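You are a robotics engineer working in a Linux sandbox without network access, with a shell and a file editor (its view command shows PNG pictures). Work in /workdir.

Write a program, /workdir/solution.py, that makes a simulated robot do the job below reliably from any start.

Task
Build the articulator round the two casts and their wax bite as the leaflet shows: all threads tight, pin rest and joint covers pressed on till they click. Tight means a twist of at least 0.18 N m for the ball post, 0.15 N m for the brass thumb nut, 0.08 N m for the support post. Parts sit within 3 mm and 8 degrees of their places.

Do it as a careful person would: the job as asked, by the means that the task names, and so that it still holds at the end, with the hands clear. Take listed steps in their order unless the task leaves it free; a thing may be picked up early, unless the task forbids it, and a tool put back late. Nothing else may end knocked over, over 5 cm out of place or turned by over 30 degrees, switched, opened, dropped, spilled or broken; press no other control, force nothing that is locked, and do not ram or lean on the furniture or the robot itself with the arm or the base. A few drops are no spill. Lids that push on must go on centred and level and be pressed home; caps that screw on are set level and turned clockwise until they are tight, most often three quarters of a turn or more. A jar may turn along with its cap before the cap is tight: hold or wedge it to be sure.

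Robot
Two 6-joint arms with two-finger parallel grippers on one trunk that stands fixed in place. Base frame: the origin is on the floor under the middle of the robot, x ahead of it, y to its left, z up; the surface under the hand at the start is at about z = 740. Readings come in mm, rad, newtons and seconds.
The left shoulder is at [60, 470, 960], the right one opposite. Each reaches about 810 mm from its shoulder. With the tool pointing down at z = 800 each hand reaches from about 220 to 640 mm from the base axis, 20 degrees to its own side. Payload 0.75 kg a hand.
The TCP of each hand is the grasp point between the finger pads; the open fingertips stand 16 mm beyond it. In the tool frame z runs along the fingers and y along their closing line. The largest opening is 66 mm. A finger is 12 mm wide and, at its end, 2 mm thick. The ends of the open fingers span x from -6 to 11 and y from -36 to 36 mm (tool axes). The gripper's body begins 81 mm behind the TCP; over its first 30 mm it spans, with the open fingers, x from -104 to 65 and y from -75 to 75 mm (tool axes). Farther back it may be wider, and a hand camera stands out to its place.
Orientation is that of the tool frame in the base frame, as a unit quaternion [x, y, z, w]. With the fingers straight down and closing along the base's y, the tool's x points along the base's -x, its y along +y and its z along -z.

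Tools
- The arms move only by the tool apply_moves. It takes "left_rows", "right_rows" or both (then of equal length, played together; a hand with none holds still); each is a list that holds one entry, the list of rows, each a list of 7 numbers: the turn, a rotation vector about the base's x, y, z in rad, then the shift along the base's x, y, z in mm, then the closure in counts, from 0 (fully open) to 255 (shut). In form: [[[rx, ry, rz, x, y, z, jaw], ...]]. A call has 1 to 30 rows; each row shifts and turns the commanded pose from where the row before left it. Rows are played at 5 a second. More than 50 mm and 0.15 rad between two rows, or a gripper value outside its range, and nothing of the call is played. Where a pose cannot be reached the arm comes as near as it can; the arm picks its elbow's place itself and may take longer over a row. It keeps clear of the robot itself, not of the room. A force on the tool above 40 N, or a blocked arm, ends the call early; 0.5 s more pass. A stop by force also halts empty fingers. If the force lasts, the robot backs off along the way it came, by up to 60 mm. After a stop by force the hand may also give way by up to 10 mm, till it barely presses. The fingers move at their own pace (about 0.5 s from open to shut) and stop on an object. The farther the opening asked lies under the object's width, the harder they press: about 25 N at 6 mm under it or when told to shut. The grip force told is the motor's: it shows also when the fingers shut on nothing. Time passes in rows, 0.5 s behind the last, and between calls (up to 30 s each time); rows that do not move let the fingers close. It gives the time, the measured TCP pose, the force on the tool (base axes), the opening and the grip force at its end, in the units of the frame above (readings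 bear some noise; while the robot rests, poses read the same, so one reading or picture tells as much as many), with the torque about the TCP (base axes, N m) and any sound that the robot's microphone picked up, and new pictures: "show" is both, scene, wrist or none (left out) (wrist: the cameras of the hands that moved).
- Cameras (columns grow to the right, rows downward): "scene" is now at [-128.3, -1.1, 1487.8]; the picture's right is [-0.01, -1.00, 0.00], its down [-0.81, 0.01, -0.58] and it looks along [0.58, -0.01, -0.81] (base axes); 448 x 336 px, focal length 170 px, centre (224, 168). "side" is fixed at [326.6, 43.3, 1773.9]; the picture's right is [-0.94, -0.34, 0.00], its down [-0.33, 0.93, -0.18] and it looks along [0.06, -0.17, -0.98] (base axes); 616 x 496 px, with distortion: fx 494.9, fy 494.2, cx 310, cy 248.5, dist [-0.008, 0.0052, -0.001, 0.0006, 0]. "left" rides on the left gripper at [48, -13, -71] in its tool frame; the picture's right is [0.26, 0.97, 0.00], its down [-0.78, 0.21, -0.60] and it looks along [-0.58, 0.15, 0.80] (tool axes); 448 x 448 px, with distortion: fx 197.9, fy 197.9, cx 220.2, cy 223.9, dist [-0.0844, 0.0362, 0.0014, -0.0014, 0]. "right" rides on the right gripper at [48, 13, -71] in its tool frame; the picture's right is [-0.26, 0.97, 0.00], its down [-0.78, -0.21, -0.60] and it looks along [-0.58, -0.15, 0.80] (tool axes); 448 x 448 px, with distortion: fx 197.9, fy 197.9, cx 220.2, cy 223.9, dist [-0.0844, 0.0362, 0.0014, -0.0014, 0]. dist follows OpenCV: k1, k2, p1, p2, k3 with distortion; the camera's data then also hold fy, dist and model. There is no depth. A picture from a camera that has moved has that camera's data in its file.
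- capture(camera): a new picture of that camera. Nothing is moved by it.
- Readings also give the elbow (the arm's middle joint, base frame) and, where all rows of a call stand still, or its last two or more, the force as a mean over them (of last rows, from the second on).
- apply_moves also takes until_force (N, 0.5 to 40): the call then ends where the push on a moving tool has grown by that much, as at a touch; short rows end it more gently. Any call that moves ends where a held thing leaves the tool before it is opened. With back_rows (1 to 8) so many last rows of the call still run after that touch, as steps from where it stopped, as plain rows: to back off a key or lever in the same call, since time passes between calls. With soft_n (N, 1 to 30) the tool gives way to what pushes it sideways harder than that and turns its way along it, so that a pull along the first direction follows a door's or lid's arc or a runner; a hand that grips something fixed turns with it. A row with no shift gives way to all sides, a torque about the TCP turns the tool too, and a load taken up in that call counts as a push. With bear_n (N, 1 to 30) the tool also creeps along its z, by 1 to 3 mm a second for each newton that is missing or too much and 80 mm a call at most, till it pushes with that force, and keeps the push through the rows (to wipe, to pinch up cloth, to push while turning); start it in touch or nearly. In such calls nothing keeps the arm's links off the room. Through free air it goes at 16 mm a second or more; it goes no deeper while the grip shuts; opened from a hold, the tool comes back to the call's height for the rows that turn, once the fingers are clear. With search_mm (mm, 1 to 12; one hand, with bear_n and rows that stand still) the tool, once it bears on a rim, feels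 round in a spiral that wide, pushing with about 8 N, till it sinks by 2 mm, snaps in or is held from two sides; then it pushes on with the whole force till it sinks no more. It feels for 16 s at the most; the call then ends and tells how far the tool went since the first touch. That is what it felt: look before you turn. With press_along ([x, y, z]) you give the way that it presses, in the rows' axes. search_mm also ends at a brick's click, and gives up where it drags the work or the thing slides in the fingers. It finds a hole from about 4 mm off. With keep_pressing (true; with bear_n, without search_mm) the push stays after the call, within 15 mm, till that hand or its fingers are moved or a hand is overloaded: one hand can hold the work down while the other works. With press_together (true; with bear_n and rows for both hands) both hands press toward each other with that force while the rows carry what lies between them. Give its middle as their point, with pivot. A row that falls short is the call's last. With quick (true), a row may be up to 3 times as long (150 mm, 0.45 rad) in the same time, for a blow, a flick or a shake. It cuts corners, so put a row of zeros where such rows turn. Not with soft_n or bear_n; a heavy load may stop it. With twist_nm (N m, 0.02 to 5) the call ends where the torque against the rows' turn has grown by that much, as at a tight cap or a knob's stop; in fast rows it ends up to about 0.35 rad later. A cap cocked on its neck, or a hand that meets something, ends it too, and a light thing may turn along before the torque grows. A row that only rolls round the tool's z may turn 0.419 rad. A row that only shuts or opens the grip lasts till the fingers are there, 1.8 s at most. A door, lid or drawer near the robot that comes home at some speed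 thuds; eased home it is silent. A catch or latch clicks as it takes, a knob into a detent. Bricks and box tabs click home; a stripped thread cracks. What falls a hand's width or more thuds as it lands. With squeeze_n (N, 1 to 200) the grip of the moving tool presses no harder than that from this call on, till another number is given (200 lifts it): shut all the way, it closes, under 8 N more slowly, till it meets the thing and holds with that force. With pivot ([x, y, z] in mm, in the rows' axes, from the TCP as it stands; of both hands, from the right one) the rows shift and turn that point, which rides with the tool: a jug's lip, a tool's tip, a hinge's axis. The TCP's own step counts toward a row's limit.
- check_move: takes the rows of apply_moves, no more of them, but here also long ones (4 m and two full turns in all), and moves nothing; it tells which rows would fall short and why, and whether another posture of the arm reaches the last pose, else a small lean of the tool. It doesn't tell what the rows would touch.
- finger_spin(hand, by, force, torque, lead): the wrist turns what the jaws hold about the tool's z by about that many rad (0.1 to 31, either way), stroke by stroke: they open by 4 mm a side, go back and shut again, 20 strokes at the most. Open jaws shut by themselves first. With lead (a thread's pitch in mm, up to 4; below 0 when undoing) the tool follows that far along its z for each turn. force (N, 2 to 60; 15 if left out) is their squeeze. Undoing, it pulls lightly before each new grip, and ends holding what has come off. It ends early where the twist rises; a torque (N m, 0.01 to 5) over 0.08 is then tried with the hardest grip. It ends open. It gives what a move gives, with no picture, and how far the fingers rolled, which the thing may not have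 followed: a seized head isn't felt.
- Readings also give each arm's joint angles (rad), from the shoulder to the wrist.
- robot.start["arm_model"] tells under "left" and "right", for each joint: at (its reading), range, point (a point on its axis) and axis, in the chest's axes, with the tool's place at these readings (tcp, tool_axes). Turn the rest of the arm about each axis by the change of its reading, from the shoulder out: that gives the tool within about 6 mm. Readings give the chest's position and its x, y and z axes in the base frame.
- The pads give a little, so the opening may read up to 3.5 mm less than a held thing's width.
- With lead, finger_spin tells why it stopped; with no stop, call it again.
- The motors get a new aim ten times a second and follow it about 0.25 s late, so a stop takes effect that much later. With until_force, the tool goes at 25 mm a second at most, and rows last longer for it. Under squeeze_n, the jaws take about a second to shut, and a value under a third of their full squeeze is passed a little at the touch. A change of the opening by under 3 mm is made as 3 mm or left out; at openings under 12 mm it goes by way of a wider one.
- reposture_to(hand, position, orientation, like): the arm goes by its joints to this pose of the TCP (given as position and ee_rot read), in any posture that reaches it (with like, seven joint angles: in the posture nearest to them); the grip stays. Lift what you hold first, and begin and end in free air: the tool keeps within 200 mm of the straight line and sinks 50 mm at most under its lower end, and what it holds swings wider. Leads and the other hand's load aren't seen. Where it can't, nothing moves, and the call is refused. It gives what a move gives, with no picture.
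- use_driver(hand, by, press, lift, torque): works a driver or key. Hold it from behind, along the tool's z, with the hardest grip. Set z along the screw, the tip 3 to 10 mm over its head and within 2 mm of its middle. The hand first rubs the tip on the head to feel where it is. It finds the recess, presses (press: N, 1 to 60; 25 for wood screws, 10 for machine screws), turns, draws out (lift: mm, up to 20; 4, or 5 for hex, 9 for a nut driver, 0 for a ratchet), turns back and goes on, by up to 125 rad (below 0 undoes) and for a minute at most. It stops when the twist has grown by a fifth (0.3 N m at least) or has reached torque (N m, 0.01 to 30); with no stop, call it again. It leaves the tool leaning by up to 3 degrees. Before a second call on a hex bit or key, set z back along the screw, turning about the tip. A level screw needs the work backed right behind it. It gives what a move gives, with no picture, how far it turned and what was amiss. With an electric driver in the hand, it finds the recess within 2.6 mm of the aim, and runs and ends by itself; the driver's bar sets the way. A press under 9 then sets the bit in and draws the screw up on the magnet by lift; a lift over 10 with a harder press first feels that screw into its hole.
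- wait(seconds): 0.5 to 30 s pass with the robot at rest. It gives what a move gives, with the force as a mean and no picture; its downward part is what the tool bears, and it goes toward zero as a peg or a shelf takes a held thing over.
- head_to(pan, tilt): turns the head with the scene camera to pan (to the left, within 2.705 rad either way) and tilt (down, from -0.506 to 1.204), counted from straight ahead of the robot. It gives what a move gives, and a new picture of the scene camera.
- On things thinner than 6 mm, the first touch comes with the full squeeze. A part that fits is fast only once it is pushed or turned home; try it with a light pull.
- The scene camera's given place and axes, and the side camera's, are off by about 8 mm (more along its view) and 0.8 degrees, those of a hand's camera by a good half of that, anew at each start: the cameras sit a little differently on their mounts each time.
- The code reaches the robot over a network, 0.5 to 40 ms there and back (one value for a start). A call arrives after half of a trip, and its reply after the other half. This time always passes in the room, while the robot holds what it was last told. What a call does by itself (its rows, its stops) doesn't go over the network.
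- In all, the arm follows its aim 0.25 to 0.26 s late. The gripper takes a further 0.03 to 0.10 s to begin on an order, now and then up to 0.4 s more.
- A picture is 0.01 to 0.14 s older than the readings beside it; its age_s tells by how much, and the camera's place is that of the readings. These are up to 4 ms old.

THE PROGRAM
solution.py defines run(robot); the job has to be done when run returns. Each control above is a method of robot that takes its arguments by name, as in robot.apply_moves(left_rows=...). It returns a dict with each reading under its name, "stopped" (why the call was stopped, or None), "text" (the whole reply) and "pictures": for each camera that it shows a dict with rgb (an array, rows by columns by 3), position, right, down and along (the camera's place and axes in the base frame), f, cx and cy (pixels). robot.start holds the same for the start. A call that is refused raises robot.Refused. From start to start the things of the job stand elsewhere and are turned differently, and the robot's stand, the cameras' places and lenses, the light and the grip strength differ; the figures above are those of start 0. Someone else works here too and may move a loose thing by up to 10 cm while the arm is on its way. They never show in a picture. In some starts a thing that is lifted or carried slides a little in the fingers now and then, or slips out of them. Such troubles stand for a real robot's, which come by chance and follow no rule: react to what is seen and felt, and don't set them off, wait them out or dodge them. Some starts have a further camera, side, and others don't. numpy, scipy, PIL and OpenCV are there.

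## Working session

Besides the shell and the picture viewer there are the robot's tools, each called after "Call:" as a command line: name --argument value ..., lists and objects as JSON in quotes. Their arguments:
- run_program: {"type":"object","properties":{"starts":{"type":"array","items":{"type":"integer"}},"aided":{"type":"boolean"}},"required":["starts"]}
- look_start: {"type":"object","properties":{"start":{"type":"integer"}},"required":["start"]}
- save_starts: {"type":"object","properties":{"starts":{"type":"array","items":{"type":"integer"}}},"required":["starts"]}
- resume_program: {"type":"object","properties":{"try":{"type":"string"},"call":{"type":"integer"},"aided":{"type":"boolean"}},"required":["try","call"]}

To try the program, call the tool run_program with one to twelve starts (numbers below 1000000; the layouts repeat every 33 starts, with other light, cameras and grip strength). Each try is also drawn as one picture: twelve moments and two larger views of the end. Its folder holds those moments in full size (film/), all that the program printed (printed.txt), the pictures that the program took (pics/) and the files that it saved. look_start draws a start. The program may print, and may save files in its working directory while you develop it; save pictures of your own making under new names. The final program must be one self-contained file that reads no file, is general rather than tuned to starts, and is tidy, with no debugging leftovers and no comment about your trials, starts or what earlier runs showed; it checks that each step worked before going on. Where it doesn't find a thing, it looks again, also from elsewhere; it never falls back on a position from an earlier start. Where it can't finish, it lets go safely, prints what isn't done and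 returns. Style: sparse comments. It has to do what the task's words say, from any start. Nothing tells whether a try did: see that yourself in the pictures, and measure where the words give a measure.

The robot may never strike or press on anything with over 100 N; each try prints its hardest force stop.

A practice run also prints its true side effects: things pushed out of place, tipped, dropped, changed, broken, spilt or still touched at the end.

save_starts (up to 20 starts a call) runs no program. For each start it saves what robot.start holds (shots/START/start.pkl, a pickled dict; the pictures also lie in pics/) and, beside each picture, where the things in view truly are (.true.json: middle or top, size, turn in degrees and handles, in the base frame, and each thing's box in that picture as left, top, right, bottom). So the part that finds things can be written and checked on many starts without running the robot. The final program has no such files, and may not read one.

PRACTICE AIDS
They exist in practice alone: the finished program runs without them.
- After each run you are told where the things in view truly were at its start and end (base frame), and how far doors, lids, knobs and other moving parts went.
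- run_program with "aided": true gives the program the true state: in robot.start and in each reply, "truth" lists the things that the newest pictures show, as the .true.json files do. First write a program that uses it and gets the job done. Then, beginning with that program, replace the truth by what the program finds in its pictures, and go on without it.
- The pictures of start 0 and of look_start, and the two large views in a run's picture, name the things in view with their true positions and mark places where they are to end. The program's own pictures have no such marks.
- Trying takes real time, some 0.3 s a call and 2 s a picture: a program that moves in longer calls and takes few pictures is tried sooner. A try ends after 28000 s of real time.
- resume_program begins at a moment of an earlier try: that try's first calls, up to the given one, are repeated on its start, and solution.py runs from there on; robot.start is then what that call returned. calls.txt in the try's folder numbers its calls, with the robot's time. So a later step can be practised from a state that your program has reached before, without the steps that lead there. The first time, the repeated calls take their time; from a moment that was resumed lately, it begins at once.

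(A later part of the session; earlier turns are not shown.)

View /workdir/v/a.png

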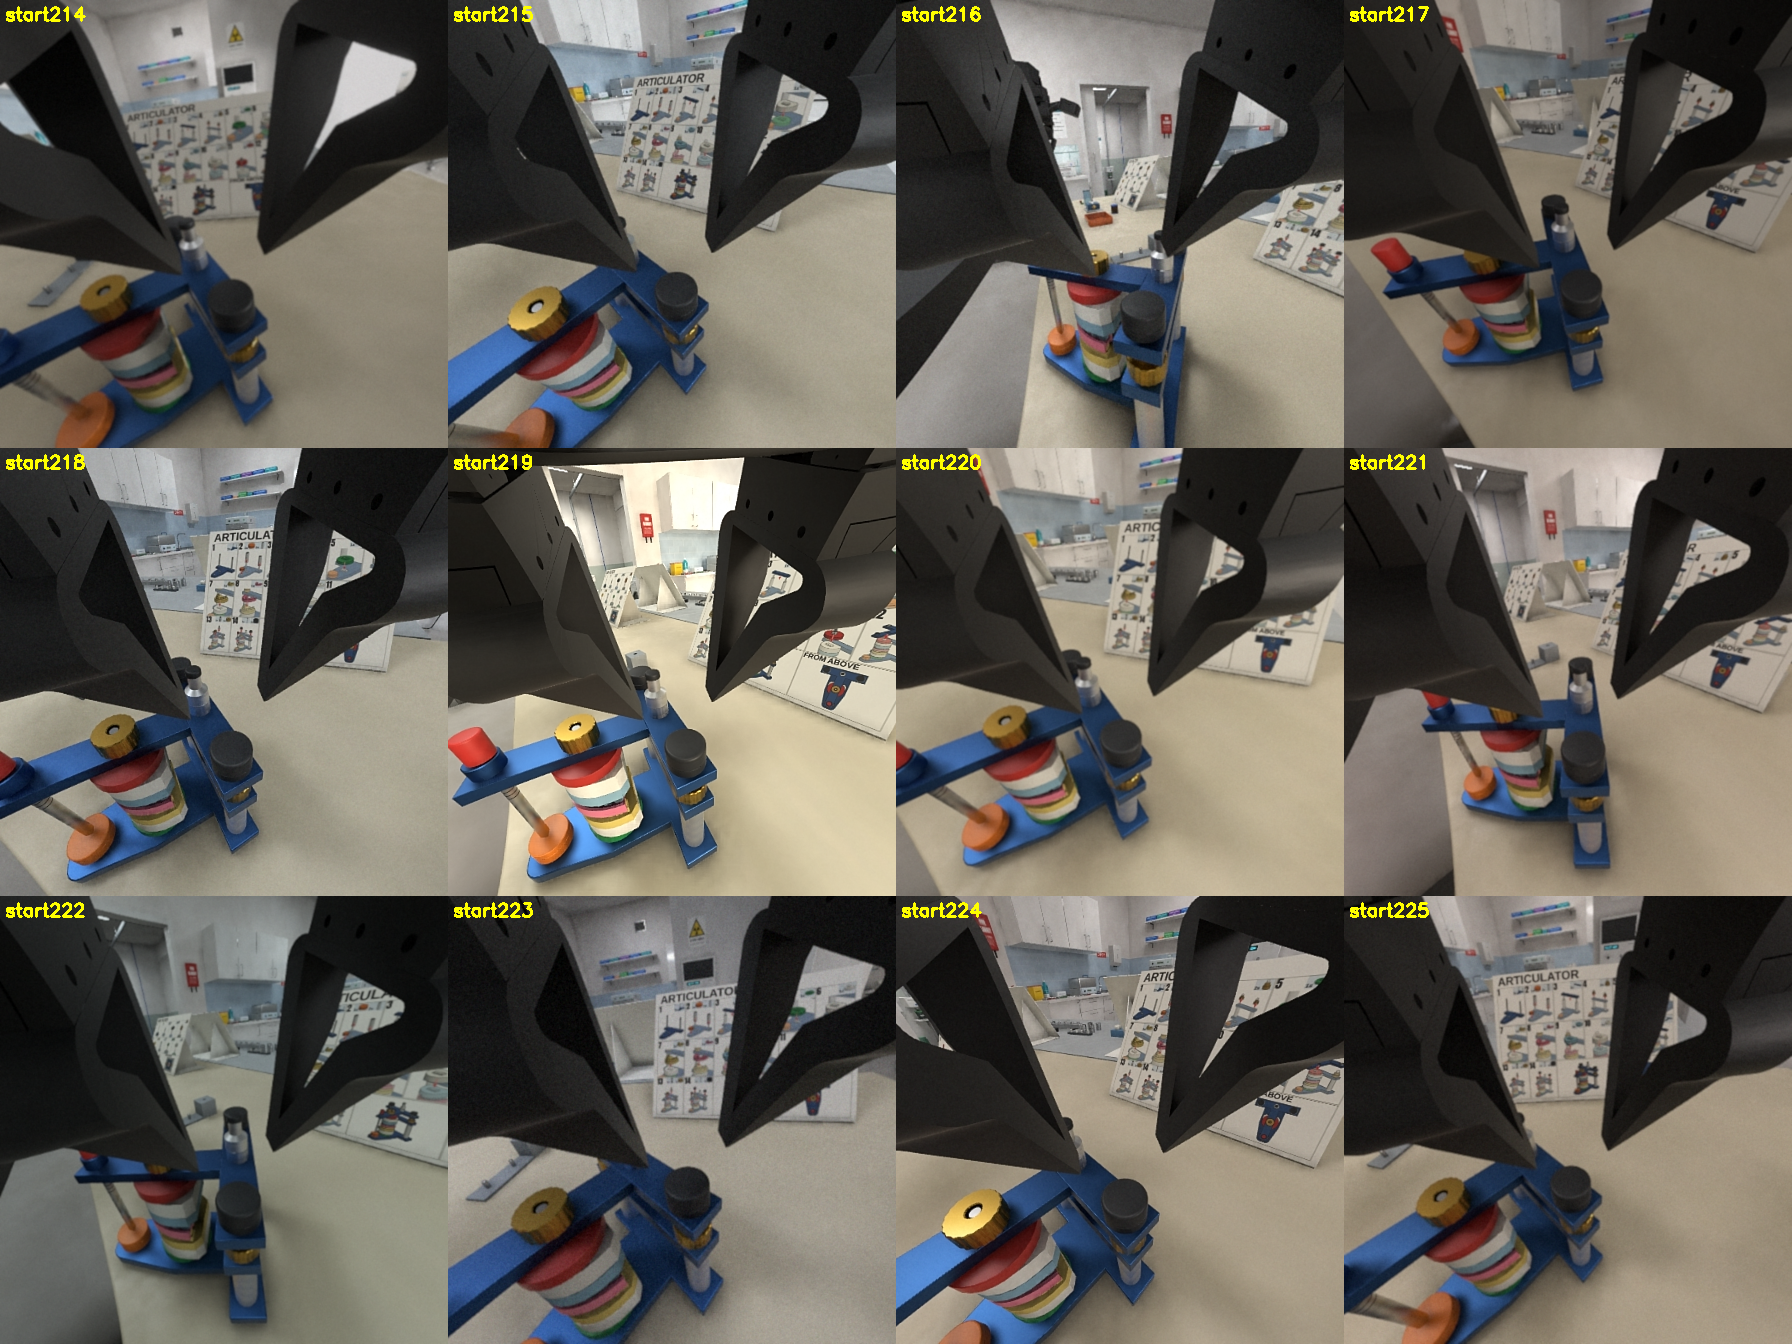

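```bash
cd /workdir && ls runs | grep '^060' && ls runs/060*214* && for d in runs/060*; do echo "== $d"; cat $d/printed.txt | tail -8; wc -l < $d/calls.txt; done
```

```text
060_start214
060_start215
060_start216
060_start217
060_start218
060_start219
060_start220
060_start221
060_start222
060_start223
060_start224
060_start225
calls.txt
film
film.png
pics
printed.txt
solution.py
== runs/060_start214
The articulator is built.
956
== runs/060_start215
The articulator is built.
884
== runs/060_start216
The articulator is built.
829
== runs/060_start217
The articulator is built.
897
== runs/060_start218
The articulator is built.
951
== runs/060_start219
The articulator is built.
809
== runs/060_start220
The articulator is built.
856
== runs/060_start221
The articulator is built.
851
== runs/060_start222
The articulator is built.
901
== runs/060_start223
The articulator is built.
904
== runs/060_start224
The articulator is built.
885
== runs/060_start225
The articulator is built.
936
```

```bash
cd /workdir && ls runs/060_start214/film && head -40 runs/060_start214/calls.txt | cut -c1-220 && cat pl.py pm.py && for d in runs/060*; do cmp $d/solution.py solution.py; done; python - <<'E'
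import cv2,glob
for f in sorted(glob.glob('runs/060_start214/film/*'))+['runs/060_start214/film.png']:
    a=cv2.imread(f); print(f, None if a is None else a.shape)
E
```

```text
00_0s.png
01_49s.png
02_125s.png
03_201s.png
04_317s.png
05_492s.png
06_749s.png
07_933s.png
08_1156s.png
09_1432s.png
10_1957s.png
11_2199s.png
1 1.2 s reposture_to
2 5.9 s apply_moves
3 6.7 s reposture_to
4 12.2 s apply_moves
5 13.9 s reposture_to
6 17.6 s apply_moves
7 19.0 s reposture_to
8 22.1 s apply_moves
9 23.4 s reposture_to
10 26.9 s apply_moves
11 28.9 s reposture_to
12 31.8 s apply_moves
13 33.1 s reposture_to
14 37.6 s apply_moves
15 38.4 s reposture_to
16 43.1 s apply_moves
17 44.3 s reposture_to
18 47.5 s apply_moves
19 48.8 s reposture_to
20 53.6 s apply_moves
21 54.3 s reposture_to
22 60.4 s apply_moves
23 63.0 s apply_moves
24 65.6 s apply_moves
25 67.3 s apply_moves
26 70.3 s apply_moves
27 71.1 s reposture_to
28 75.7 s apply_moves
29 78.1 s apply_moves
30 79.8 s apply_moves
31 81.6 s apply_moves
32 83.4 s apply_moves
33 85.6 s apply_moves
34 87.1 s apply_moves
35 89.2 s apply_moves
36 91.4 s apply_moves
37 93.5 s apply_moves
38 95.2 s apply_moves
39 96.7 s apply_moves
40 98.8 s apply_moves
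import glob,json,os,sys
fs=sorted(glob.glob(f'/workdir/runs/{sys.argv[1]}/pics/*.json'),key=lambda f:int(os.path.basename(f).split('_')[0]))
for f in fs:
    n=int(os.path.basename(f).split('_')[0])
    if int(sys.argv[2])<=n<=int(sys.argv[3]):
        d=json.load(open(f));print(os.path.basename(f)[:5],*[round(v) for v in d['position']],end='; ')
import cv2,numpy as np,glob,sys
out=[]
for n in sys.argv[2:]:
    a=cv2.imread(glob.glob(f'runs/{sys.argv[1]}/pics/{int(n):03d}_*.png')[0])[::-1,::-1].copy();cv2.putText(a,n,(5,20),0,.6,(0,255,255),2);out.append(a)
while len(out)%4: out.append(out[0]*0)
cv2.imwrite('v/a.png',np.vstack([np.hstack(out[i:i+4]) for i in range(0,len(out),4)]))
runs/060_start214/film/00_0s.png (400, 640, 3)
runs/060_start214/film/01_49s.png (400, 640, 3)
runs/060_start214/film/02_125s.png (400, 640, 3)
runs/060_start214/film/03_201s.png (400, 640, 3)
runs/060_start214/film/04_317s.png (400, 640, 3)
runs/060_start214/film/05_492s.png (400, 640, 3)
runs/060_start214/film/06_749s.png (400, 640, 3)
runs/060_start214/film/07_933s.png (400, 640, 3)
runs/060_start214/film/08_1156s.png (400, 640, 3)
runs/060_start214/film/09_1432s.png (400, 640, 3)
runs/060_start214/film/10_1957s.png (400, 640, 3)
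runs/060_start214/film/11_2199s.png (400, 640, 3)
runs/060_start214/film.png (1000, 1280, 3)
```

```bash
cd /workdir && grep -n "def \|^class " solution.py | sed -n 1,260p
```

```text
22:def rot(vector):
26:def rotvec(R):
30:def pose(R=None, p=None):
39:def shift(x=0.0, y=0.0, z=0.0):
43:def turn(axis, angle):
47:def inv(T):
51:def carry(T, points):
55:def between(A, B):
60:def moved(T, step):
64:def yaw_of(T):
68:def tilt_of(T):
72:def wrap(angle, period=2 * np.pi):
76:def unit(v):
80:def skew(v):
92:def chain(side, q):
105:def joints_for(side, T):
121:class Solid:
124:    def __init__(self, colour, low, z0, z1, high=None, edges='tsb'):
142:class Shape:
143:    def __init__(self, *pieces, fillet=0.0):
151:    def distance(self, points):
156:    def cloud(self):
170:def circle(r, x=0.0, y=0.0, n=None):
176:def rectangle(w, d, x=0.0, y=0.0):
180:def mirrored(half):
185:def turned(colour, profile, x=0.0, y=0.0, edges='tsb'):
192:def hole(r, z, x=0.0, y=0.0, colour='hole'):
196:def key(colour, z, edges=''):
201:def arch(colour, inner, outer, z0, z1, back=20.5, edges='tsb', a=22.9, b=38.6, end=1.56):
233:def finger(sign):
235:    def section(x0, x1, y0, y1):
253:def base_shape():
264:def arm_shape():
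274:def cast_outline():
279:def ball_shape():
314:def log_colour(rgb):
320:class Picture:
321:    def __init__(self, data):
329:    def project(self, points):
339:    def rays(self, pixels):
346:    def inside(self, pixels, margin=4):
349:    def sample(self, pixels, image=None):
356:    def profiles(self, pixels, normals, steps):
366:def cast(scene, rays):
375:        def passing(chosen, centre, radius):
399:def edge_points(picture, shape, T, spacing=3.0):
416:def rounding(sight, tangent, n1, n2):
425:class Edges:
428:    def __init__(self, picture, scene, chosen):
464:    def keep(self, chosen):
469:    def responses(self, reach):
478:    def search(self, shifts):
491:    def measure(self, reach):
510:def refine_steps(profile, steps, index, by_hue):
525:def finger_outline(width):
540:def fit_mount(nominal, views):
542:    def projected(step, picture, width):
585:class Trouble(Exception):
589:class Blocked(Trouble):
593:def downward(yaw=0.0, lean=0.0):
597:def lever(point):
604:def both_axes(R):
608:def gravity_loads(q):
614:class Arm:
623:    def __init__(self, side, reply):
630:    def read(self, reply):
640:    def joint_error(self, q):
645:    def pose_at(self, q):
649:    def joints_at(self, T):
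656:    def pose(self):
659:    def correct(self, step):
662:    def twist(self, size):
670:    def prior(self):
675:    def lead(self, q, heading):
679:    def give(self, q, force):
684:    def lag_scale(q):
687:    def rows_for(self, path, jaw, force=0.0):
696:    def rows_to(self, T, jaw):
702:    def learn_lag(self, goal):
719:def cells(points):
724:def spread(lateral=0.0, height=0.0, tilt=0.0, spin=0.0):
729:class Bench:
733:    def twist(size):
737:class Body:
740:    def __init__(self, kind, local):
747:    def pose(self):
750:    def gap(self, other):
753:    def correct(self, step):
756:    def twist(self, size):
762:class Belief:
765:    def __init__(self, arms):
771:    def grow(self, member, covariance):
777:    def add(self, body, sigma):
781:    def remove(self, body):
787:    def replace(self, body, newer):
793:    def state(self):
796:    def restore(self, state):
803:    def correct(self, step):
807:    def loosen(self, body, sigma):
810:    def loosen_together(self, shares):
817:    def swing(self, body, degrees, axis=Y):
821:    def reset(self, body, parent, local, sigma):
826:    def relative(self, body, other, axes=None):
831:    def hand_over(self, body, parent, sigma):
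838:    def fade(self, arm, before):
847:    def update(self, H, miss, sigma):
853:    def expect(self, body, other, local, sigma):
858:class View:
862:    def __init__(self, belief, arm, picture):
866:    def camera(self):
869:    def scene(self, also=()):
881:    def edges(self, bodies):
884:    def in_sight(self, body):
888:    def align(self, body):
910:    def settle(self, bodies, rounds):
925:            def slopes(plane):
959:    def information(self, J, miss, weight):
968:    def spin(self, plate, span=1.0):
986:    def group(self, body):
991:    def joint_fit(bodies):
995:    def match(self, bodies, rounds):
1000:    def track(self, rounds=3):
1017:    def recover(self, body):
1076:def resting(shape, yaw, tilt, floor=TABLE):
1082:class Finder:
1085:    def __init__(self, view):
1100:    def ground(self, rays, height):
1105:    def bench(self):
1114:    def size_ratio(self, sign, ray, pixels):
1121:    def without_greys(self, mask):
1131:    def blobs(self, sign):
1150:    def floor(self, kind, sign, ray):
1156:    def plans(self, kind, sign, blob, ray):
1176:    def best_pose(self, kind, sign, blob, ray):
1191:    def agreement(self, body, sign, blob):
1218:    def try_out(self, kind, sign, T, blob):
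1229:    def find(self, kind, fallen):
1243:    def wrong_way(self, body, earlier):
1254:    def find_built(self, base):
1265:    def find_missing(self):
1283:    def tie_to_camera(self, body):
1315:def spins(kind):
1321:def hand_clearance(T, opening, points):
1328:def behind_bench(T, width):
1337:class Planner:
1340:    def __init__(self, belief, body, handle=None, also=(), skip=()):
1346:    def cost(self, arm, T, lift):
1362:    def best_spin(self, arm, T, grip, lift):
1365:    def grips(self, upright):
1375:    def picks(self, arm, start, upright=False):
1384:    def plan(self, arm, picks, goal, lift=40):
1394:    def free_spots(self, bench, keep_clear):
1410:class Righting(Planner):
1413:    def grips(self, upright):
1422:    def cost(self, arm, T, lift):
1429:    def poses(self, place, tilt):
1439:    def to_any(self, picks, goals):
1444:    def first_of(self, picks, tilts, places):
1448:    def roomy_places(self):
1460:    def roomier(self, picks, places):
1468:    def next_move(self):
1492:def jaw_for(opening):
1496:def way_length(A, B):
1501:def eased(length, pace, last):
1511:class Rig:
1514:    def __init__(self, robot):
1520:    def clicked(self):
1523:    def call(self, name, **arguments):
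1536:    def sync(self, arm):
1544:    def play(self, arm, rows, picture=False, **options):
1561:    def let_slip(self, arm):
1570:    def let_slide(self, arm):
1579:    def still(self, arm, count):
1582:    def straight(self, arm, A, B, pace, last):
1588:    def follow(self, arm, path, look=False, free=True):
1597:    def go(self, arm, T, pace=15, last=0.5, look=False, free=True):
1600:    def push(self, arm, q, force, rows=5, look=False):
1609:    def look(self, arm):
1619:    def search(self, view):
1625:    def raised(arm, T, height):
1633:    def travel(self, arm, T, look=True, pace=36):
1650:    def room(arm, T, points):
1661:    def set_jaws(self, arm, opening, look=False, **options):
1679:class Handling(Rig):
1680:    def give_way(self, arm):
1687:    def missing(self):
1690:    def look_from(self, side, x, y, yaw, lean):
1696:    def survey(self):
1711:    def seek(self, body, most=None):
1719:    def look_over(self, place):
1727:    def locate(self, body):
1734:    def examine(self, body):
1754:    def pick(self, body, choose, lift=30):
1778:    def ease_out(self, arm):
1789:    def lift(self, arm, height, ground):
1803:    def grasp(self, plan, body):
1825:    def tool_for(self, body, goal, height=0.0):
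1828:    def release(self, arm, onto, rise=45):
1838:    def put_down(self, arm, goal):
1847:    def spare_place(self, arm):
1855:    def tow(self, arm, way):
1865:    def staging(self, body, seat, keep_clear=NOWHERE, also=()):
1882:    def stage(self, body, *arguments):
1916:def seat_of(body):
1920:def reaches(T):
1926:def trailer_way(start, first, length, last, axle=shift(y=57)):
1936:class Job(Handling):
1937:    def __init__(self, robot):
1941:    def part(self, kind):
1945:    def base(self):
1948:    def last_seated(self, kind):
1951:    def loose(self, kind=None):
1956:    def base_gap(way, points):
1962:    def on_bench(self, points):
1965:    def in_the_way(self, way, margin=14):
1969:    def walled_in(self, frame, T):
1971:        def cost(body, also):
1979:    def base_way(self):
1993:    def clear_way(self, way):
1995:        def blocking():
2010:    def place_base(self):
2012:        def choose():
2038:    def towing(self, body, seat):
2055:    def freeing(self, body):
2057:        def room(draw):
2075:    def draw_near(self, body, seat):
2081:    def make_room(self, body, keep_clear=NOWHERE, also=()):
2083:        def distance(other):
2094:    def stand_up(self, body):
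2096:        def choose():
2112:    def fetch(self, step, body):
2114:        def choose():
2128:    def goal(self, step, spin):
2136:    def offset(self, body, goal):
2141:    def steer(self, arm, step, spin, height, lookers=(), **options):
2151:    def sink(self, arm, step, spin, ledge):
2164:    def insert(self, arm, step, spin):
2190:    def watch(self, worker, goal, height):
2204:    def feed(self, arm, step, spin):
2228:    def over(self, arm, body, height):
2233:    def twist(self, arm):
2240:    def orbit(self, arm, body, angles):
2249:    def stroke(self, arm, body, bearing):
2261:    def roll(self, arm, angle, pace, look=False):
2269:    def regrip(self, arm, body, angle):
2291:    def tighten(self, arm, needed, bearing):
2301:    def shake(self, size):
2311:    def take_on_thread(self, arm, body):
2317:    def square_up(self, arm, nut, block):
2319:        def choose():
2338:    def drive(self, arm, body):
2357:    def press(self, arm, forces):
2365:    def press_home(self, arm, body):
2379:    def sits(self, view, body, step, spin):
2381:        def on_seat():
2405:    def bring(self, step, body):
2420:    def set_on(self, step, body):
2437:    def screw_on(self, step, body):
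2457:    def withdraw(self, step):
2473:    def fit(self, step):
```

```bash
cd /workdir && sed -n 1488,2512p solution.py | head -c 29000
```

```text
PARKED = {'left': pose(downward(-0.3), [330, 330, 1000]), 'right': pose(downward(), [360, -480, 980])}


def jaw_for(opening):
    return int(np.clip(round(255 * (1 - opening / OPEN)), 0, 255))


def way_length(A, B):
    step = between(A, B)
    return max(np.linalg.norm(step[:3]), 260 * np.linalg.norm(step[3:]))


def eased(length, pace, last):
    """Shares of a way for rows that speed up to `pace` mm and slow down to `last` mm."""
    done, step, shares = 0, pace / 4, []
    while done < length - 1e-6:
        step = min(pace, 2 * step, max((length - done) / 2, last))
        done = min(done + step, length)
        shares.append(done / length)
    return shares or [1]


class Rig:
    """The robot's calls, with the belief kept up to date."""

    def __init__(self, robot):
        self.robot, self.reply, self.active, self.heard = robot, robot.start, None, set()
        self.arms = {side: Arm(side, robot.start) for side in SHOULDER}
        self.belief = Belief(list(self.arms.values()))

    @property
    def clicked(self):
        return bool(self.heard & {'snap', 'click'})

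    def call(self, name, **arguments):
        try:
            self.reply = getattr(self.robot, name)(**arguments)
        except self.robot.Refused as refusal:
            self.active = None
            raise Trouble(f'a move was refused ({refusal})') from refusal
        self.heard |= {sound for sound in ('snap', 'click', 'pop') if sound in self.reply.get('heard', '')}
        for arm in self.arms.values():
            before = arm.q
            arm.read(self.reply)
            self.belief.fade(arm, before)
        return self.reply

    def sync(self, arm):
        """Makes the commanded pose known again, where a stop of either arm may have shifted it."""
        if arm.command is None or arm is not self.active:
            T = chain(arm.side, (arm.lead(arm.q, 0) + arm.lead(arm.q, 1)) / 2)[0]
            self.call('reposture_to', hand=arm.side, position=T[:3, 3].tolist(),
                      orientation=Rotation.from_matrix(T[:3, :3]).as_quat().tolist())
            arm.command, self.active = T, arm

    def play(self, arm, rows, picture=False, **options):
        """Plays the rows and tells whether all of them ran."""
        for first in range(0, len(rows), 30):
            show = {'show': 'wrist'} if picture and first + 30 >= len(rows) else {}
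            self.call('apply_moves', **{arm.side + '_rows': [rows[first:first + 30]]}, **show, **options)
            stopped = self.reply['stopped']
            if stopped:
                arm.command = None
                self.call('wait', seconds=1)
            if arm.held is not None and (not 5 < arm.width < arm.held_width + 6 or 'left the tool' in str(stopped)):
                self.let_slip(arm)
            if arm.held is not None and arm.width < arm.held_width - 4 and not arm.held.fallen:
                self.let_slide(arm)
            if arm.command is None:
                return False
        return True

    def let_slip(self, arm):
        """Notes that the held part is gone from the hand and lies somewhere below."""
        body, arm.held = arm.held, None
        floor = body.home[2, 3] if np.linalg.norm((body.pose - body.home)[:2, 3]) < 12 else TABLE
        below = pose(rot(Z * yaw_of(body.pose)), [*body.pose[:2, 3], floor])
        self.belief.reset(body, Bench, below, spread(5, 0.1, 0.1, 5))
        body.lost, body.fallen = True, body.kind in LYING
        raise Trouble(f'the {body.kind} slipped out')

    def let_slide(self, arm):
        """Notes that the held part has slid down till the fingers caught it where it is thinner."""
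        body, arm.held_width = arm.held, arm.width
        wider = np.abs(carry(body.local, body.shape.corners)[:, 1]) > arm.width / 2 + 2
        slide = body.shape.corners[wider, 2].max(initial=0) + 5 - carry(inv(body.local), FINGERTIPS)[2]
        body.local = body.local @ shift(z=-max(slide, 0))
        self.belief.loosen(body, spread(1, 2, 3))
        raise Trouble(f'the {body.kind} slid in the fingers')

    def still(self, arm, count):
        return [[0, 0, 0, 0, 0, 0, arm.jaw]] * count

    def straight(self, arm, A, B, pace, last):
        path = [arm.joints_at(moved(A, between(A, B) * share)) for share in eased(way_length(A, B), pace, last)]
        if any(q is None for q in path):
            raise Trouble('out of reach')
        return path

    def follow(self, arm, path, look=False, free=True):
        """Runs through joint readings. In free air, what it misses by at the end teaches it the joints' lag."""
        self.sync(arm)
        if not self.play(arm, arm.rows_for(path, arm.jaw) + self.still(arm, 2), look):
            raise Blocked('a move was stopped')
        if free:
            arm.learn_lag(path[-1])
        return self.look(arm) if look else None

    def go(self, arm, T, pace=15, last=0.5, look=False, free=True):
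        return self.follow(arm, self.straight(arm, arm.pose, T, pace, last), look, free)

    def push(self, arm, q, force, rows=5, look=False):
        """Aims the joints so far past q that the tool presses straight down there with about this force."""
        self.sync(arm)
        aim = arm.lead(q + arm.give(q, force), arm.give(q, 1) < 0 if force else arm.heading)
        start, end = arm.command, chain(arm.side, aim)[0]
        steps = [row for share in np.linspace(0, 1, rows + 1)[1:]
                 for row in arm.rows_to(moved(start, between(start, end) * share), arm.jaw)]
        self.play(arm, steps + self.still(arm, 3), look)

    def look(self, arm):
        if arm.side not in self.reply['pictures']:
            self.reply['pictures'].update(self.robot.capture(camera=arm.side)['pictures'])
        view = View(self.belief, arm, Picture(self.reply['pictures'].pop(arm.side)))
        view.track()
        for body in self.belief.bodies:
            if body.lost and body.fit is not None:
                view.recover(body)
        return view

    def search(self, view):
        finder = Finder(view)
        finder.find_missing()
        return finder

    @staticmethod
    def raised(arm, T, height):
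        """The pose at that height, drawn toward the shoulder as far as the reach demands."""
        T = shift(z=max(height - T[2, 3], 0)) @ T
        inward = unit((SHOULDER[arm.side] - T[:3, 3]) * (1, 1, 0))
        while (q := arm.joints_at(T)) is None or q[2] < 0.5:
            T = pose(p=3 * inward) @ T
        return T

    def travel(self, arm, T, look=True, pace=36):
        """Goes up, across and down to a pose, no higher than the parts on the way demand."""
        points = Planner(self.belief, arm.held).points
        start, arm.command = arm.pose, None
        for height in max(start[2, 3], T[2, 3]) + np.arange(0, 201, 20):
            A, B = self.raised(arm, start, height), self.raised(arm, T, height)
            a, b = arm.joints_at(A), arm.joints_at(B)
            length = max(way_length(A, B), 330 * np.abs(b - a).max())
            across = [a + (b - a) * share for share in eased(length, pace, 3)]
            if all(self.room(arm, arm.pose_at(q), points) > np.clip(5 + way / 5, 0, 22) for q in across
                   if (way := np.linalg.norm(q - a) / np.linalg.norm(b - a + 1e-9) * length) < length - 1):
                break
        path = (self.straight(arm, start, A, 30, 8) if way_length(start, A) > 2 else []) + across
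        path += self.straight(arm, B, T, 25, 1.5) if way_length(B, T) > 0.5 else [b]
        return self.follow(arm, path, look)

    @staticmethod
    def room(arm, T, points):
        points = points[np.linalg.norm(points - T[:3, 3], axis=1) < 270]
        room = min(hand_clearance(T, OPEN * (1 - arm.jaw / 255) if arm.held is None else arm.width, points),
                   T[2, 3] - TABLE - 20, carry(T, PALM.corners)[:, 2].min() - TABLE)
        if arm.held is not None:
            shape, where = arm.held.shape, T @ arm.held.local
            local = carry(inv(where), points)
            room = min(room, np.maximum(shape.low - local, local - shape.high).max(1).min(initial=99),
                       where[2, 3] - TABLE)
        return room

    def set_jaws(self, arm, opening, look=False, **options):
        arm.jaw = jaw_for(opening)
        self.play(arm, self.still(arm, 4), look, **options)


# ---------------------------------------------------------------- picking up and putting down

# Views that cover the bench: hand, x, y, turn and lean in degrees.
SURVEY = [('right', 360, -480, 0, 0), ('right', 520, -450, 0, 0), ('right', 570, -400, 0, 25),
          ('right', 490, -190, 0, 20), ('right', 400, -150, 0, 0), ('left', 390, 110, 0, 0), ('left', 500, 150, 0, 15)]
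MORE_VIEWS = [('right', x, y, yaw, 10) for yaw in (-50, 50)
              for x, y in ((330, -400), (500, -540), (530, -330), (420, -160))]
MORE_VIEWS += [('left', x, y, -45, 20) for x, y in ((330, 0), (480, 40), (500, 260), (350, 260))]
MORE_VIEWS += [('left', 410, 360, 0, 0), ('left', 570, 110, -25, 30), ('right', 600, -190, 15, 25)]
LIGHT_GRIP, FULL_GRIP = 4, 200
LEAST_LIFT = {'pillar': 45, 'pin': 60}


class Handling(Rig):
    def give_way(self, arm):
        """Parks the other arm before this one sets to work."""
        for other in self.arms.values():
            if other is not arm and other.held is None and way_length(other.pose, PARKED[other.side]) > 40:
                other.jaw = 0
                self.travel(other, PARKED[other.side], look=False)

    def missing(self):
        return set(Counter(COUNTS) - Counter(body.kind for body in self.belief.bodies if not body.lost))

    def look_from(self, side, x, y, yaw, lean):
        arm = self.arms[side]
        self.give_way(arm)
        arm.jaw = 0
        return self.search(self.travel(arm, pose(downward(yaw * DEG, lean * DEG), (x, y, TABLE + 210))))

    def survey(self):
        for side in ('right', 'left'):
            arm = self.arms[side]
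            arm.mount = fit_mount(arm.mount, [(Picture(self.reply['pictures'][side]), arm.width)])
        self.belief.bench = self.search(self.look(self.arms['right'])).bench()
        for number, view in enumerate(2 * (SURVEY + MORE_VIEWS)):
            if number == len(SURVEY + MORE_VIEWS):
                self.belief.elusive = self.missing()
            if number < len(SURVEY) or self.missing():
                self.belief.bench = self.look_from(*view).bench()
        if self.missing():
            raise Trouble('not found: ' + ', '.join(sorted(self.missing())))
        self.belief.holders = [(HOLDERS[body.kind], shift(*body.pose[:2, 3], TABLE))
                               for body in self.belief.bodies if body.kind in HOLDERS]

    def seek(self, body, most=None):
        """Looks round until a lost part is found again, beginning near its last place. Tells whether it was."""
        near = sorted(SURVEY + MORE_VIEWS, key=lambda view: np.linalg.norm(body.pose[:2, 3] - view[1:3]))
        for view in near[:most]:
            if body.lost:
                self.look_from(*view)
        return not body.lost

    def look_over(self, place):
        """Looks again round a place, in case a part has been moved there."""
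        for view in sorted(SURVEY, key=lambda view: np.linalg.norm(place - view[1:3]))[:3]:
            self.look_from(*view)
        for body in self.belief.bodies:
            if np.linalg.norm(body.pose[:2, 3] - place) < 300:
                self.seek(body, 3)

    def locate(self, body):
        if not self.seek(body):
            if body.fallen or body.kind not in LYING:
                self.belief.elusive.add(body.kind)
            body.fallen = body.kind in LYING
            raise Trouble(f'the {body.kind} was not found again')

    def examine(self, body):
        """Looks from close by at a part that has fallen, to see which way up it is."""
        for swing in (0, 0.8, -0.8):
            self.locate(body)
            middle = carry(body.pose, Z * body.shape.height / 2)
            arm = min(self.arms.values(), key=lambda arm: np.linalg.norm(middle - SHOULDER[arm.side]))
            x, y, _ = middle - SHOULDER[arm.side]
            R = downward(np.arctan2(y, x), np.clip(np.hypot(x, y) - 500, 0, 160) / 4 * DEG) @ rot(Z * swing)
            T, points = pose(R, middle - 70 * R[:, 2]), Planner(self.belief, None).points
            arm.jaw = 0
            while self.room(arm, self.raised(arm, T, 0), points) < 18:
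                T = T @ shift(z=-10)
            self.give_way(arm)
            view = self.travel(arm, self.raised(arm, T, 0))
            body.lost = True
            self.search(view)
            if not body.lost:
                return
        self.locate(body)

    def pick(self, body, choose, lift=30):
        """Takes hold of a part by the plan that `choose` makes for it as it then stands."""
        for _ in range(5):
            self.locate(body)
            plan, planned, ground = choose(), body.pose, body.parent
            if plan is None:
                return None
            arm = plan.arm
            self.give_way(arm)
            arm.jaw = jaw_for(min(plan.handle.width + 16, OPEN))
            view = self.travel(arm, self.raised(arm, shift(z=40) @ planned @ plan.grip, 0))
            self.search(view)
            if body.parent is not Bench and body.fit is not None and body.fit < body.least_fit / 2:
                view.recover(body)
                if body.lost:
                    body.fallen = body.kind in LYING
                    raise Trouble(f'the {body.kind} is not where it was left')
            view.spin(body)
            if body.lost or way_length(planned, body.pose) > 40 or np.linalg.norm(between(planned, body.pose)[:3]) > 8:
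                continue
            if self.grasp(plan, body) and (not lift or self.lift(arm, max(lift, LEAST_LIFT.get(body.kind, 0)), ground)):
                return plan
        raise Trouble(f'the {body.kind} could not be gripped')

    def ease_out(self, arm):
        """Starts a part out of its holder, giving way sideways where it wedges. Returns the pose it rose from."""
        start = arm.pose
        for _ in range(4):
            self.go(arm, shift(z=24) @ start, pace=6, last=3, free=False)
            if (arm.pose - start)[2, 3] > 12:
                break
            start = pose(p=2.5 * unit(arm.force * (1, 1, 0))) @ start
            self.go(arm, start, pace=3, last=2, free=False)
        return start

    def lift(self, arm, height, ground):
        """Lifts the part, or sets it back if it has slid too far to clear its holder. Tells whether it is held."""
        body = arm.held
        racked = body.kind in HOLDERS and not body.fallen
        start = self.ease_out(arm) if racked else arm.pose
        self.belief.loosen(body, spread(0.1, 0.1, 0.3, 0.3))
        self.belief.swing(body, 2 * (body.kind in HOLDERS))
        self.go(arm, shift(z=height) @ start, pace=8, last=2, look=True).spin(body, 0.3)
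        if body.lost and racked:
            self.set_jaws(arm, 0, squeeze_n=LIGHT_GRIP)
            self.go(arm, start, pace=3, last=2, free=False)
            self.release(arm, ground)
        return arm.held is body

    def grasp(self, plan, body):
        arm = plan.arm
        self.go(arm, shift(z=min(body.shape.height - plan.handle.tips + 5, 20)) @ body.pose @ plan.grip, look=True)
        for tolerance in np.array([0.7, 0.9, 1.2, 1.6, 2.2]) * (1 if body.kind in SCREWED else 1.6):
            if body.lost:
                break
            self.go(arm, body.pose @ plan.grip, pace=6, look=True)
            miss = between(arm.pose, body.pose @ plan.grip)
            if not body.lost and np.linalg.norm(miss[:3] * (1, 1, 0.6)) < tolerance:
                self.set_jaws(arm, 0, look=True, squeeze_n=LIGHT_GRIP if body.kind == 'wax' else FULL_GRIP)
                self.belief.loosen(body, spread(0.7, 0.05, 0.15, 1.5))
                self.look(arm)
                if abs(arm.width + 1.5 - plan.handle.width) < 4.5:
                    body.home = body.pose if body.parent is Bench and not body.fallen else body.home
                    self.belief.hand_over(body, arm, spread(0.05, 0.05, 0.1, 0.1))
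                    arm.held, arm.held_width = body, arm.width
                    return True
                self.set_jaws(arm, min(plan.handle.width + 16, OPEN))
                break
        self.go(arm, shift(z=40) @ arm.pose, last=4, look=True)
        return False

    def tool_for(self, body, goal, height=0.0):
        return shift(z=height) @ goal @ inv(body.local)

    def release(self, arm, onto, rise=45):
        """Opens the hand, rises and looks at what it has left there."""
        body, arm.held = arm.held, None
        self.belief.hand_over(body, onto, spread(0.6, 1.0, 1.0, 1.5))
        if onto is Bench and body.pose[2, 3] < TABLE + 4:
            level = pose(rot(Z * yaw_of(body.pose)), [*body.pose[:2, 3], TABLE])
            self.belief.expect(body, Bench, level, spread(9, 0.1, 0.1, 9))
        self.set_jaws(arm, min(arm.width + 12, OPEN))
        return self.go(arm, self.raised(arm, shift(z=rise) @ arm.pose, 0), last=4, look=True)

    def put_down(self, arm, goal):
        body = arm.held
        socket = goal[2, 3] > TABLE + 3
        self.travel(arm, self.tool_for(body, goal, 50 if socket else 14))
        with suppress(Blocked):
            self.go(arm, self.tool_for(body, goal, 44 if socket else 4), pace=5, last=1)
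            self.go(arm, self.tool_for(body, goal, -3), pace=2, last=2, free=False)
        self.release(arm, Bench)

    def spare_place(self, arm):
        """Where to leave the held part: where it came from, but a pillar on the bench rather than on its narrow peg."""
        body, planner = arm.held, Planner(self.belief, arm.held)
        for _, spot in planner.free_spots(self.belief.bench, NOWHERE) if body.kind == 'pillar' else ():
            if plan := planner.plan(arm, [(0, inv(body.local), np.eye(4))], spot):
                return spot @ plan.spin
        return body.home

    def tow(self, arm, way):
        """Slides the held part over the bench through these poses."""
        body, path = arm.held, []
        for A, B in zip(way, way[1:]):
            path += self.straight(arm, self.tool_for(body, A), self.tool_for(body, B), 7, 7)
        self.belief.loosen(body, spread(1, 0.5, 0.5))
        self.belief.swing(body, 4, body.local[:3, 2])
        self.follow(arm, path, free=False)
        self.release(arm, Bench).recover(body)

    def staging(self, body, seat, keep_clear=NOWHERE, also=()):
        """A plan that takes a part to a free spot, from which the right arm can bring it to its seat."""
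        planner, later, right = Planner(self.belief, body), Planner(self.belief, body, also=also), self.arms['right']
        picks = {arm: planner.picks(arm, body.pose) for arm in self.arms.values()}
        found = []
        for cost, spot in planner.free_spots(self.belief.bench, keep_clear):
            if len(found) >= 8:
                break
            if np.linalg.norm((spot[:3, 3] - SHOULDER['right'])[:2]) > (560 if body.kind in SCREWED else 640):
                continue
            plans = [plan for arm in picks if (plan := planner.plan(arm, picks[arm], spot))]
            onward = plans and later.plan(right, later.picks(right, spot, body.kind in SCREWED), seat)
            if onward:
                plan = min(plans, key=itemgetter(0))
                found.append(plan._replace(cost=cost + plan.cost + 2 * onward.cost, way=[spot @ plan.spin]))
        return min(found, key=itemgetter(0), default=None)

    def stage(self, body, *arguments):
        """Takes a part to a free spot. Tells whether it could."""
        plan = self.pick(body, lambda: self.staging(body, *arguments))
        if plan:
            self.put_down(plan.arm, plan.way[-1])
        return bool(plan)


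# ---------------------------------------------------------------- the job

# In the leaflet's order: the part, what guides it, its place on the base and its way down once it has entered.
Step = namedtuple('Step', 'kind on seat entry')
STEPS = [Step(kind, on, shift(x, y, z), entry) for kind, on, x, y, z, entry in [
    ('rest', 'base', 0, NOSE_Y, 14.6, 8.5),
    ('pillar', 'base', -ROD_X, ROD_Y, 14.6, 93.5), ('pillar', 'base', ROD_X, ROD_Y, 14.6, 93.5),
    ('bar', 'base', 0, ROD_Y, 84.6, 23.5),
    ('ball', 'base', -ROD_X, ROD_Y, 97, 11), ('ball', 'base', ROD_X, ROD_Y, 97, 11),
    ('green', 'base', 0, 0, 15, 5), ('plaster', 'green', 0, 0, 25, 5), ('lower', 'plaster', 0, 0, 42, 5),
    ('wax', 'lower', 0, -1.2, 61.5, 5), ('upper', 'lower', 0, 0, 69, 5), ('plaster', 'upper', 0, 0, 93, 5),
    ('red', 'plaster', 0, 0, 110, 5), ('arm', 'base', 0, 0, 120, 22),
    ('nut', 'red', 0, 0, 130, 12), ('support', 'arm', 0, ROD_Y, 130, 9), ('pin', 'arm', 0, NOSE_Y, 31, 109),
    ('cover', 'arm', -ROD_X, ROD_Y, 130, 6), ('cover', 'arm', ROD_X, ROD_Y, 130, 6)]]
TWISTS = {'ball': 0.18, 'nut': 0.15, 'support': 0.08}
STROKE_STOPS = {'ball': 0.076, 'nut': 0.12, 'support': 0.12}
PITCH, ROLL_STIFFNESS, ROLL_FRICTION = 1.25, 12.5, 0.045
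STACK_BEARING, STACK_CREEP = 15, 3 * DEG  # Pressed with this force, the stack of casts turns little with the nut.
PROUD = {'rest': 2.5, 'cover': 2.5, 'ball': 4, 'nut': 7.2, 'support': 4}
STACK = ('green', 'plaster', 'lower', 'wax', 'upper', 'red')
FRAME = ('rest', 'pillar', 'bar', 'ball')
LEVERS = {'bar': 55, 'arm': 70, 'wax': 25, 'upper': 25, 'green': 12, 'plaster': 12, 'lower': 12, 'red': 12}
BASE_HULL = Solid('blue', mirrored([(24, -85), (72, 49), (72, 81)]), -999, 999)
THREAD_REACH, NOSE_REACH = 565, 680


def seat_of(body):
    return next(step.seat for step in STEPS if step.kind == body.kind)


def reaches(T):
    """For a base at pose T: from the right shoulder to the farthest thread, and from the left one to the nose."""
    threads = carry(T, [(-ROD_X, ROD_Y, 0), (ROD_X, ROD_Y, 0), (0, 0, 0)]) - SHOULDER['right']
    return np.hypot(*threads.T[:2]).max(), np.hypot(*(carry(T, (0, NOSE_Y, 0)) - SHOULDER['left'])[:2])


def trailer_way(start, first, length, last, axle=shift(y=57)):
    """Poses of a part that is swung by its nose, drawn straight and swung again, none of which twists the grip."""
    way = [start]
    for swing, draw in ((first, 0), (0, length), (last, 0)):
        count = int(np.ceil(abs(swing) / 0.2 + draw / 40))
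        for _ in range(count):
            way.append(way[-1] @ axle @ turn(Z, swing / count) @ shift(y=-draw / count) @ inv(axle))
    return way


class Job(Handling):
    def __init__(self, robot):
        super().__init__(robot)
        self.seated, self.doubts = {}, []

    def part(self, kind):
        return next(body for body in self.belief.bodies if body.kind == kind)

    @property
    def base(self):
        return self.part('base')

    def last_seated(self, kind):
        return [body for body in self.seated if body.kind == kind][-1]

    def loose(self, kind=None):
        fixed = (self.base, *self.seated)
        return [body for body in self.belief.bodies if body not in fixed and kind in (None, body.kind)]

    @staticmethod
    def base_gap(way, points):
        """How near each point comes to the base on its way, with more room asked round its rods at the end."""
        gaps = [(carry(inv(T), points) @ BASE_HULL.normals.T - BASE_HULL.offsets).max(1) for T in way[1:]]
        rods = carry(way[-1], [(-ROD_X, ROD_Y, 0), (ROD_X, ROD_Y, 0)])
        return np.min(gaps + [np.linalg.norm((points - rod)[:, :2], axis=1) - 40 for rod in rods], 0)

    def on_bench(self, points):
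        return cv2.dilate(np.uint8(self.belief.bench), np.ones((5, 5)))[cells(points)].all()

    def in_the_way(self, way, margin=14):
        return [body for body in self.loose()
                if self.base_gap(way, carry(body.pose, body.shape.cloud[::9])).min() < margin]

    def walled_in(self, frame, T):
        """The parts that would be hard to grip once the frame stands at pose T."""
        def cost(body, also):
            planner = Planner(self.belief, body, also=also, skip=self.belief.bodies)
            picks = planner.picks(self.arms['right'], body.pose, body.kind in SCREWED)
            return min((pick[0] for pick in picks), default=99)

        near = [body for body in self.loose() if np.linalg.norm((body.pose - T)[:2, 3]) < 240 and body.kind != 'arm']
        return [body for body in near if cost(body, frame) > cost(body, []) + 3.5]

    def base_way(self):
        """The way for the base to a place in reach of both arms, that disturbs the fewest parts."""
        found = []
        for first, length, last in product(range(-20, 21, 10), range(0, 241, 20), range(-40, 11, 10)):
            way = trailer_way(self.base.pose, first * DEG, length, last * DEG)
            threads, nose = reaches(way[-1])
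            in_reach = threads < THREAD_REACH - 12 and nose < NOSE_REACH - 20
            if in_reach and self.on_bench(carry(way[-1], BASE_HULL.corners)):
                blocking = sum(1 if body.kind == 'ball' else 2 for body in self.in_the_way(way))
                found.append((blocking + max(nose - 590, 0) / 50 + length / 300 + (abs(first) + abs(last)) / 80, way))
        if not found:
            raise Trouble('no place for the base')
        return min(found, key=itemgetter(0))[1]

    def clear_way(self, way):
        """Takes away the parts that the base would push, or wall in at the end of its way."""
        def blocking():
            return self.in_the_way(way) or self.walled_in(frame, way[-1])

        grid = np.pad(BENCH_GRID.reshape(-1, 2), ((0, 0), (0, 1)))
        keep_clear = grid[self.base_gap(way, grid) < 14, :2]
        frame = [carry(way[-1] @ step.seat, SHAPES[step.kind].cloud) for step in STEPS[:6]]
        frame.append(carry(way[-1], self.base.shape.cloud))
        for _ in range(10):
            if not blocking():
                self.look_over(way[len(way) // 2][:2, 3])
            if not (parts := blocking()):
                break
            if not self.stage(parts[0], way[-1] @ seat_of(parts[0]), keep_clear, frame):
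                self.make_room(parts[0], keep_clear, frame)

    def place_base(self):
        """Draws the base by its pin rest to where the right arm can stand upright over every thread."""
        def choose():
            planner = Planner(self.belief, rest)
            return planner.plan(right, planner.picks(right, rest.pose), way[-1] @ rest.local)

        base, rest, right = self.base, self.part('rest'), self.arms['right']
        for _ in range(6):
            if 'pop' in self.heard or rest not in self.seated:
                self.seated.pop(rest, None)
                self.fit(STEPS[0])
            if (np.array(reaches(base.pose)) < (THREAD_REACH, NOSE_REACH)).all():
                return
            way = self.base_way()
            self.clear_way(way)
            if self.pick(rest, choose, lift=0) is None:
                break
            if self.in_the_way(way, 5) or np.linalg.norm((base.pose - way[0])[:3, 3]) > 15:
                self.release(right, base)
                self.belief.expect(rest, base, self.seated[rest], spread(0.6, 0.2, 0.2, 90))
                continue
            self.belief.hand_over(rest, base, spread())
            self.belief.hand_over(base, right, spread())
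            right.held = base
            self.tow(right, [base.pose] + way[1:])
            self.locate(base)
        raise Trouble('the base is out of reach')

    def towing(self, body, seat):
        """A plan that draws the upper arm by its boss to where the right hand can take it by its middle."""
        boss, middle, right = Planner(self.belief, body, ARM_BOSS), Planner(self.belief, body), self.arms['right']
        picks = {arm: boss.picks(arm, body.pose) for arm in self.arms.values()}
        others, found = cKDTree(middle.points[:, :2]), []
        for first, length, last in product(range(-30, 61, 15), range(0, 211, 30), range(0, 61, 20)):
            way = trailer_way(body.pose, first * DEG, length, last * DEG)
            swept = np.vstack([carry(T, body.shape.cloud[::11]) for T in way[-1:] + way[1:]])
            if others.query(swept[:, :2])[0].min() > 14 and self.on_bench(carry(way[-1], body.shape.corners)):
                if onward := middle.plan(right, middle.picks(right, way[-1]), seat):
                    found.append((onward.cost + length / 150 + (abs(first) + last) / 60, way))
        for _, way in sorted(found, key=itemgetter(0)):
            plans = filter(None, (boss.plan(arm, picks[arm], way[-1]) for arm in picks))
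            if plans := [plan for plan in plans if all(boss.cost(plan.arm, T @ plan.grip, 40) < np.inf for T in way)]:
                return min(plans, key=itemgetter(0))._replace(way=way)
        return None

    def freeing(self, body):
        """A plan that draws the upper arm by a wing away from the frame, if it has fallen against that."""
        def room(draw):
            return body.shape.distance(carry(inv(body.pose), obstacles - draw))

        if body.gap(self.base) > 10:
            return None
      
```

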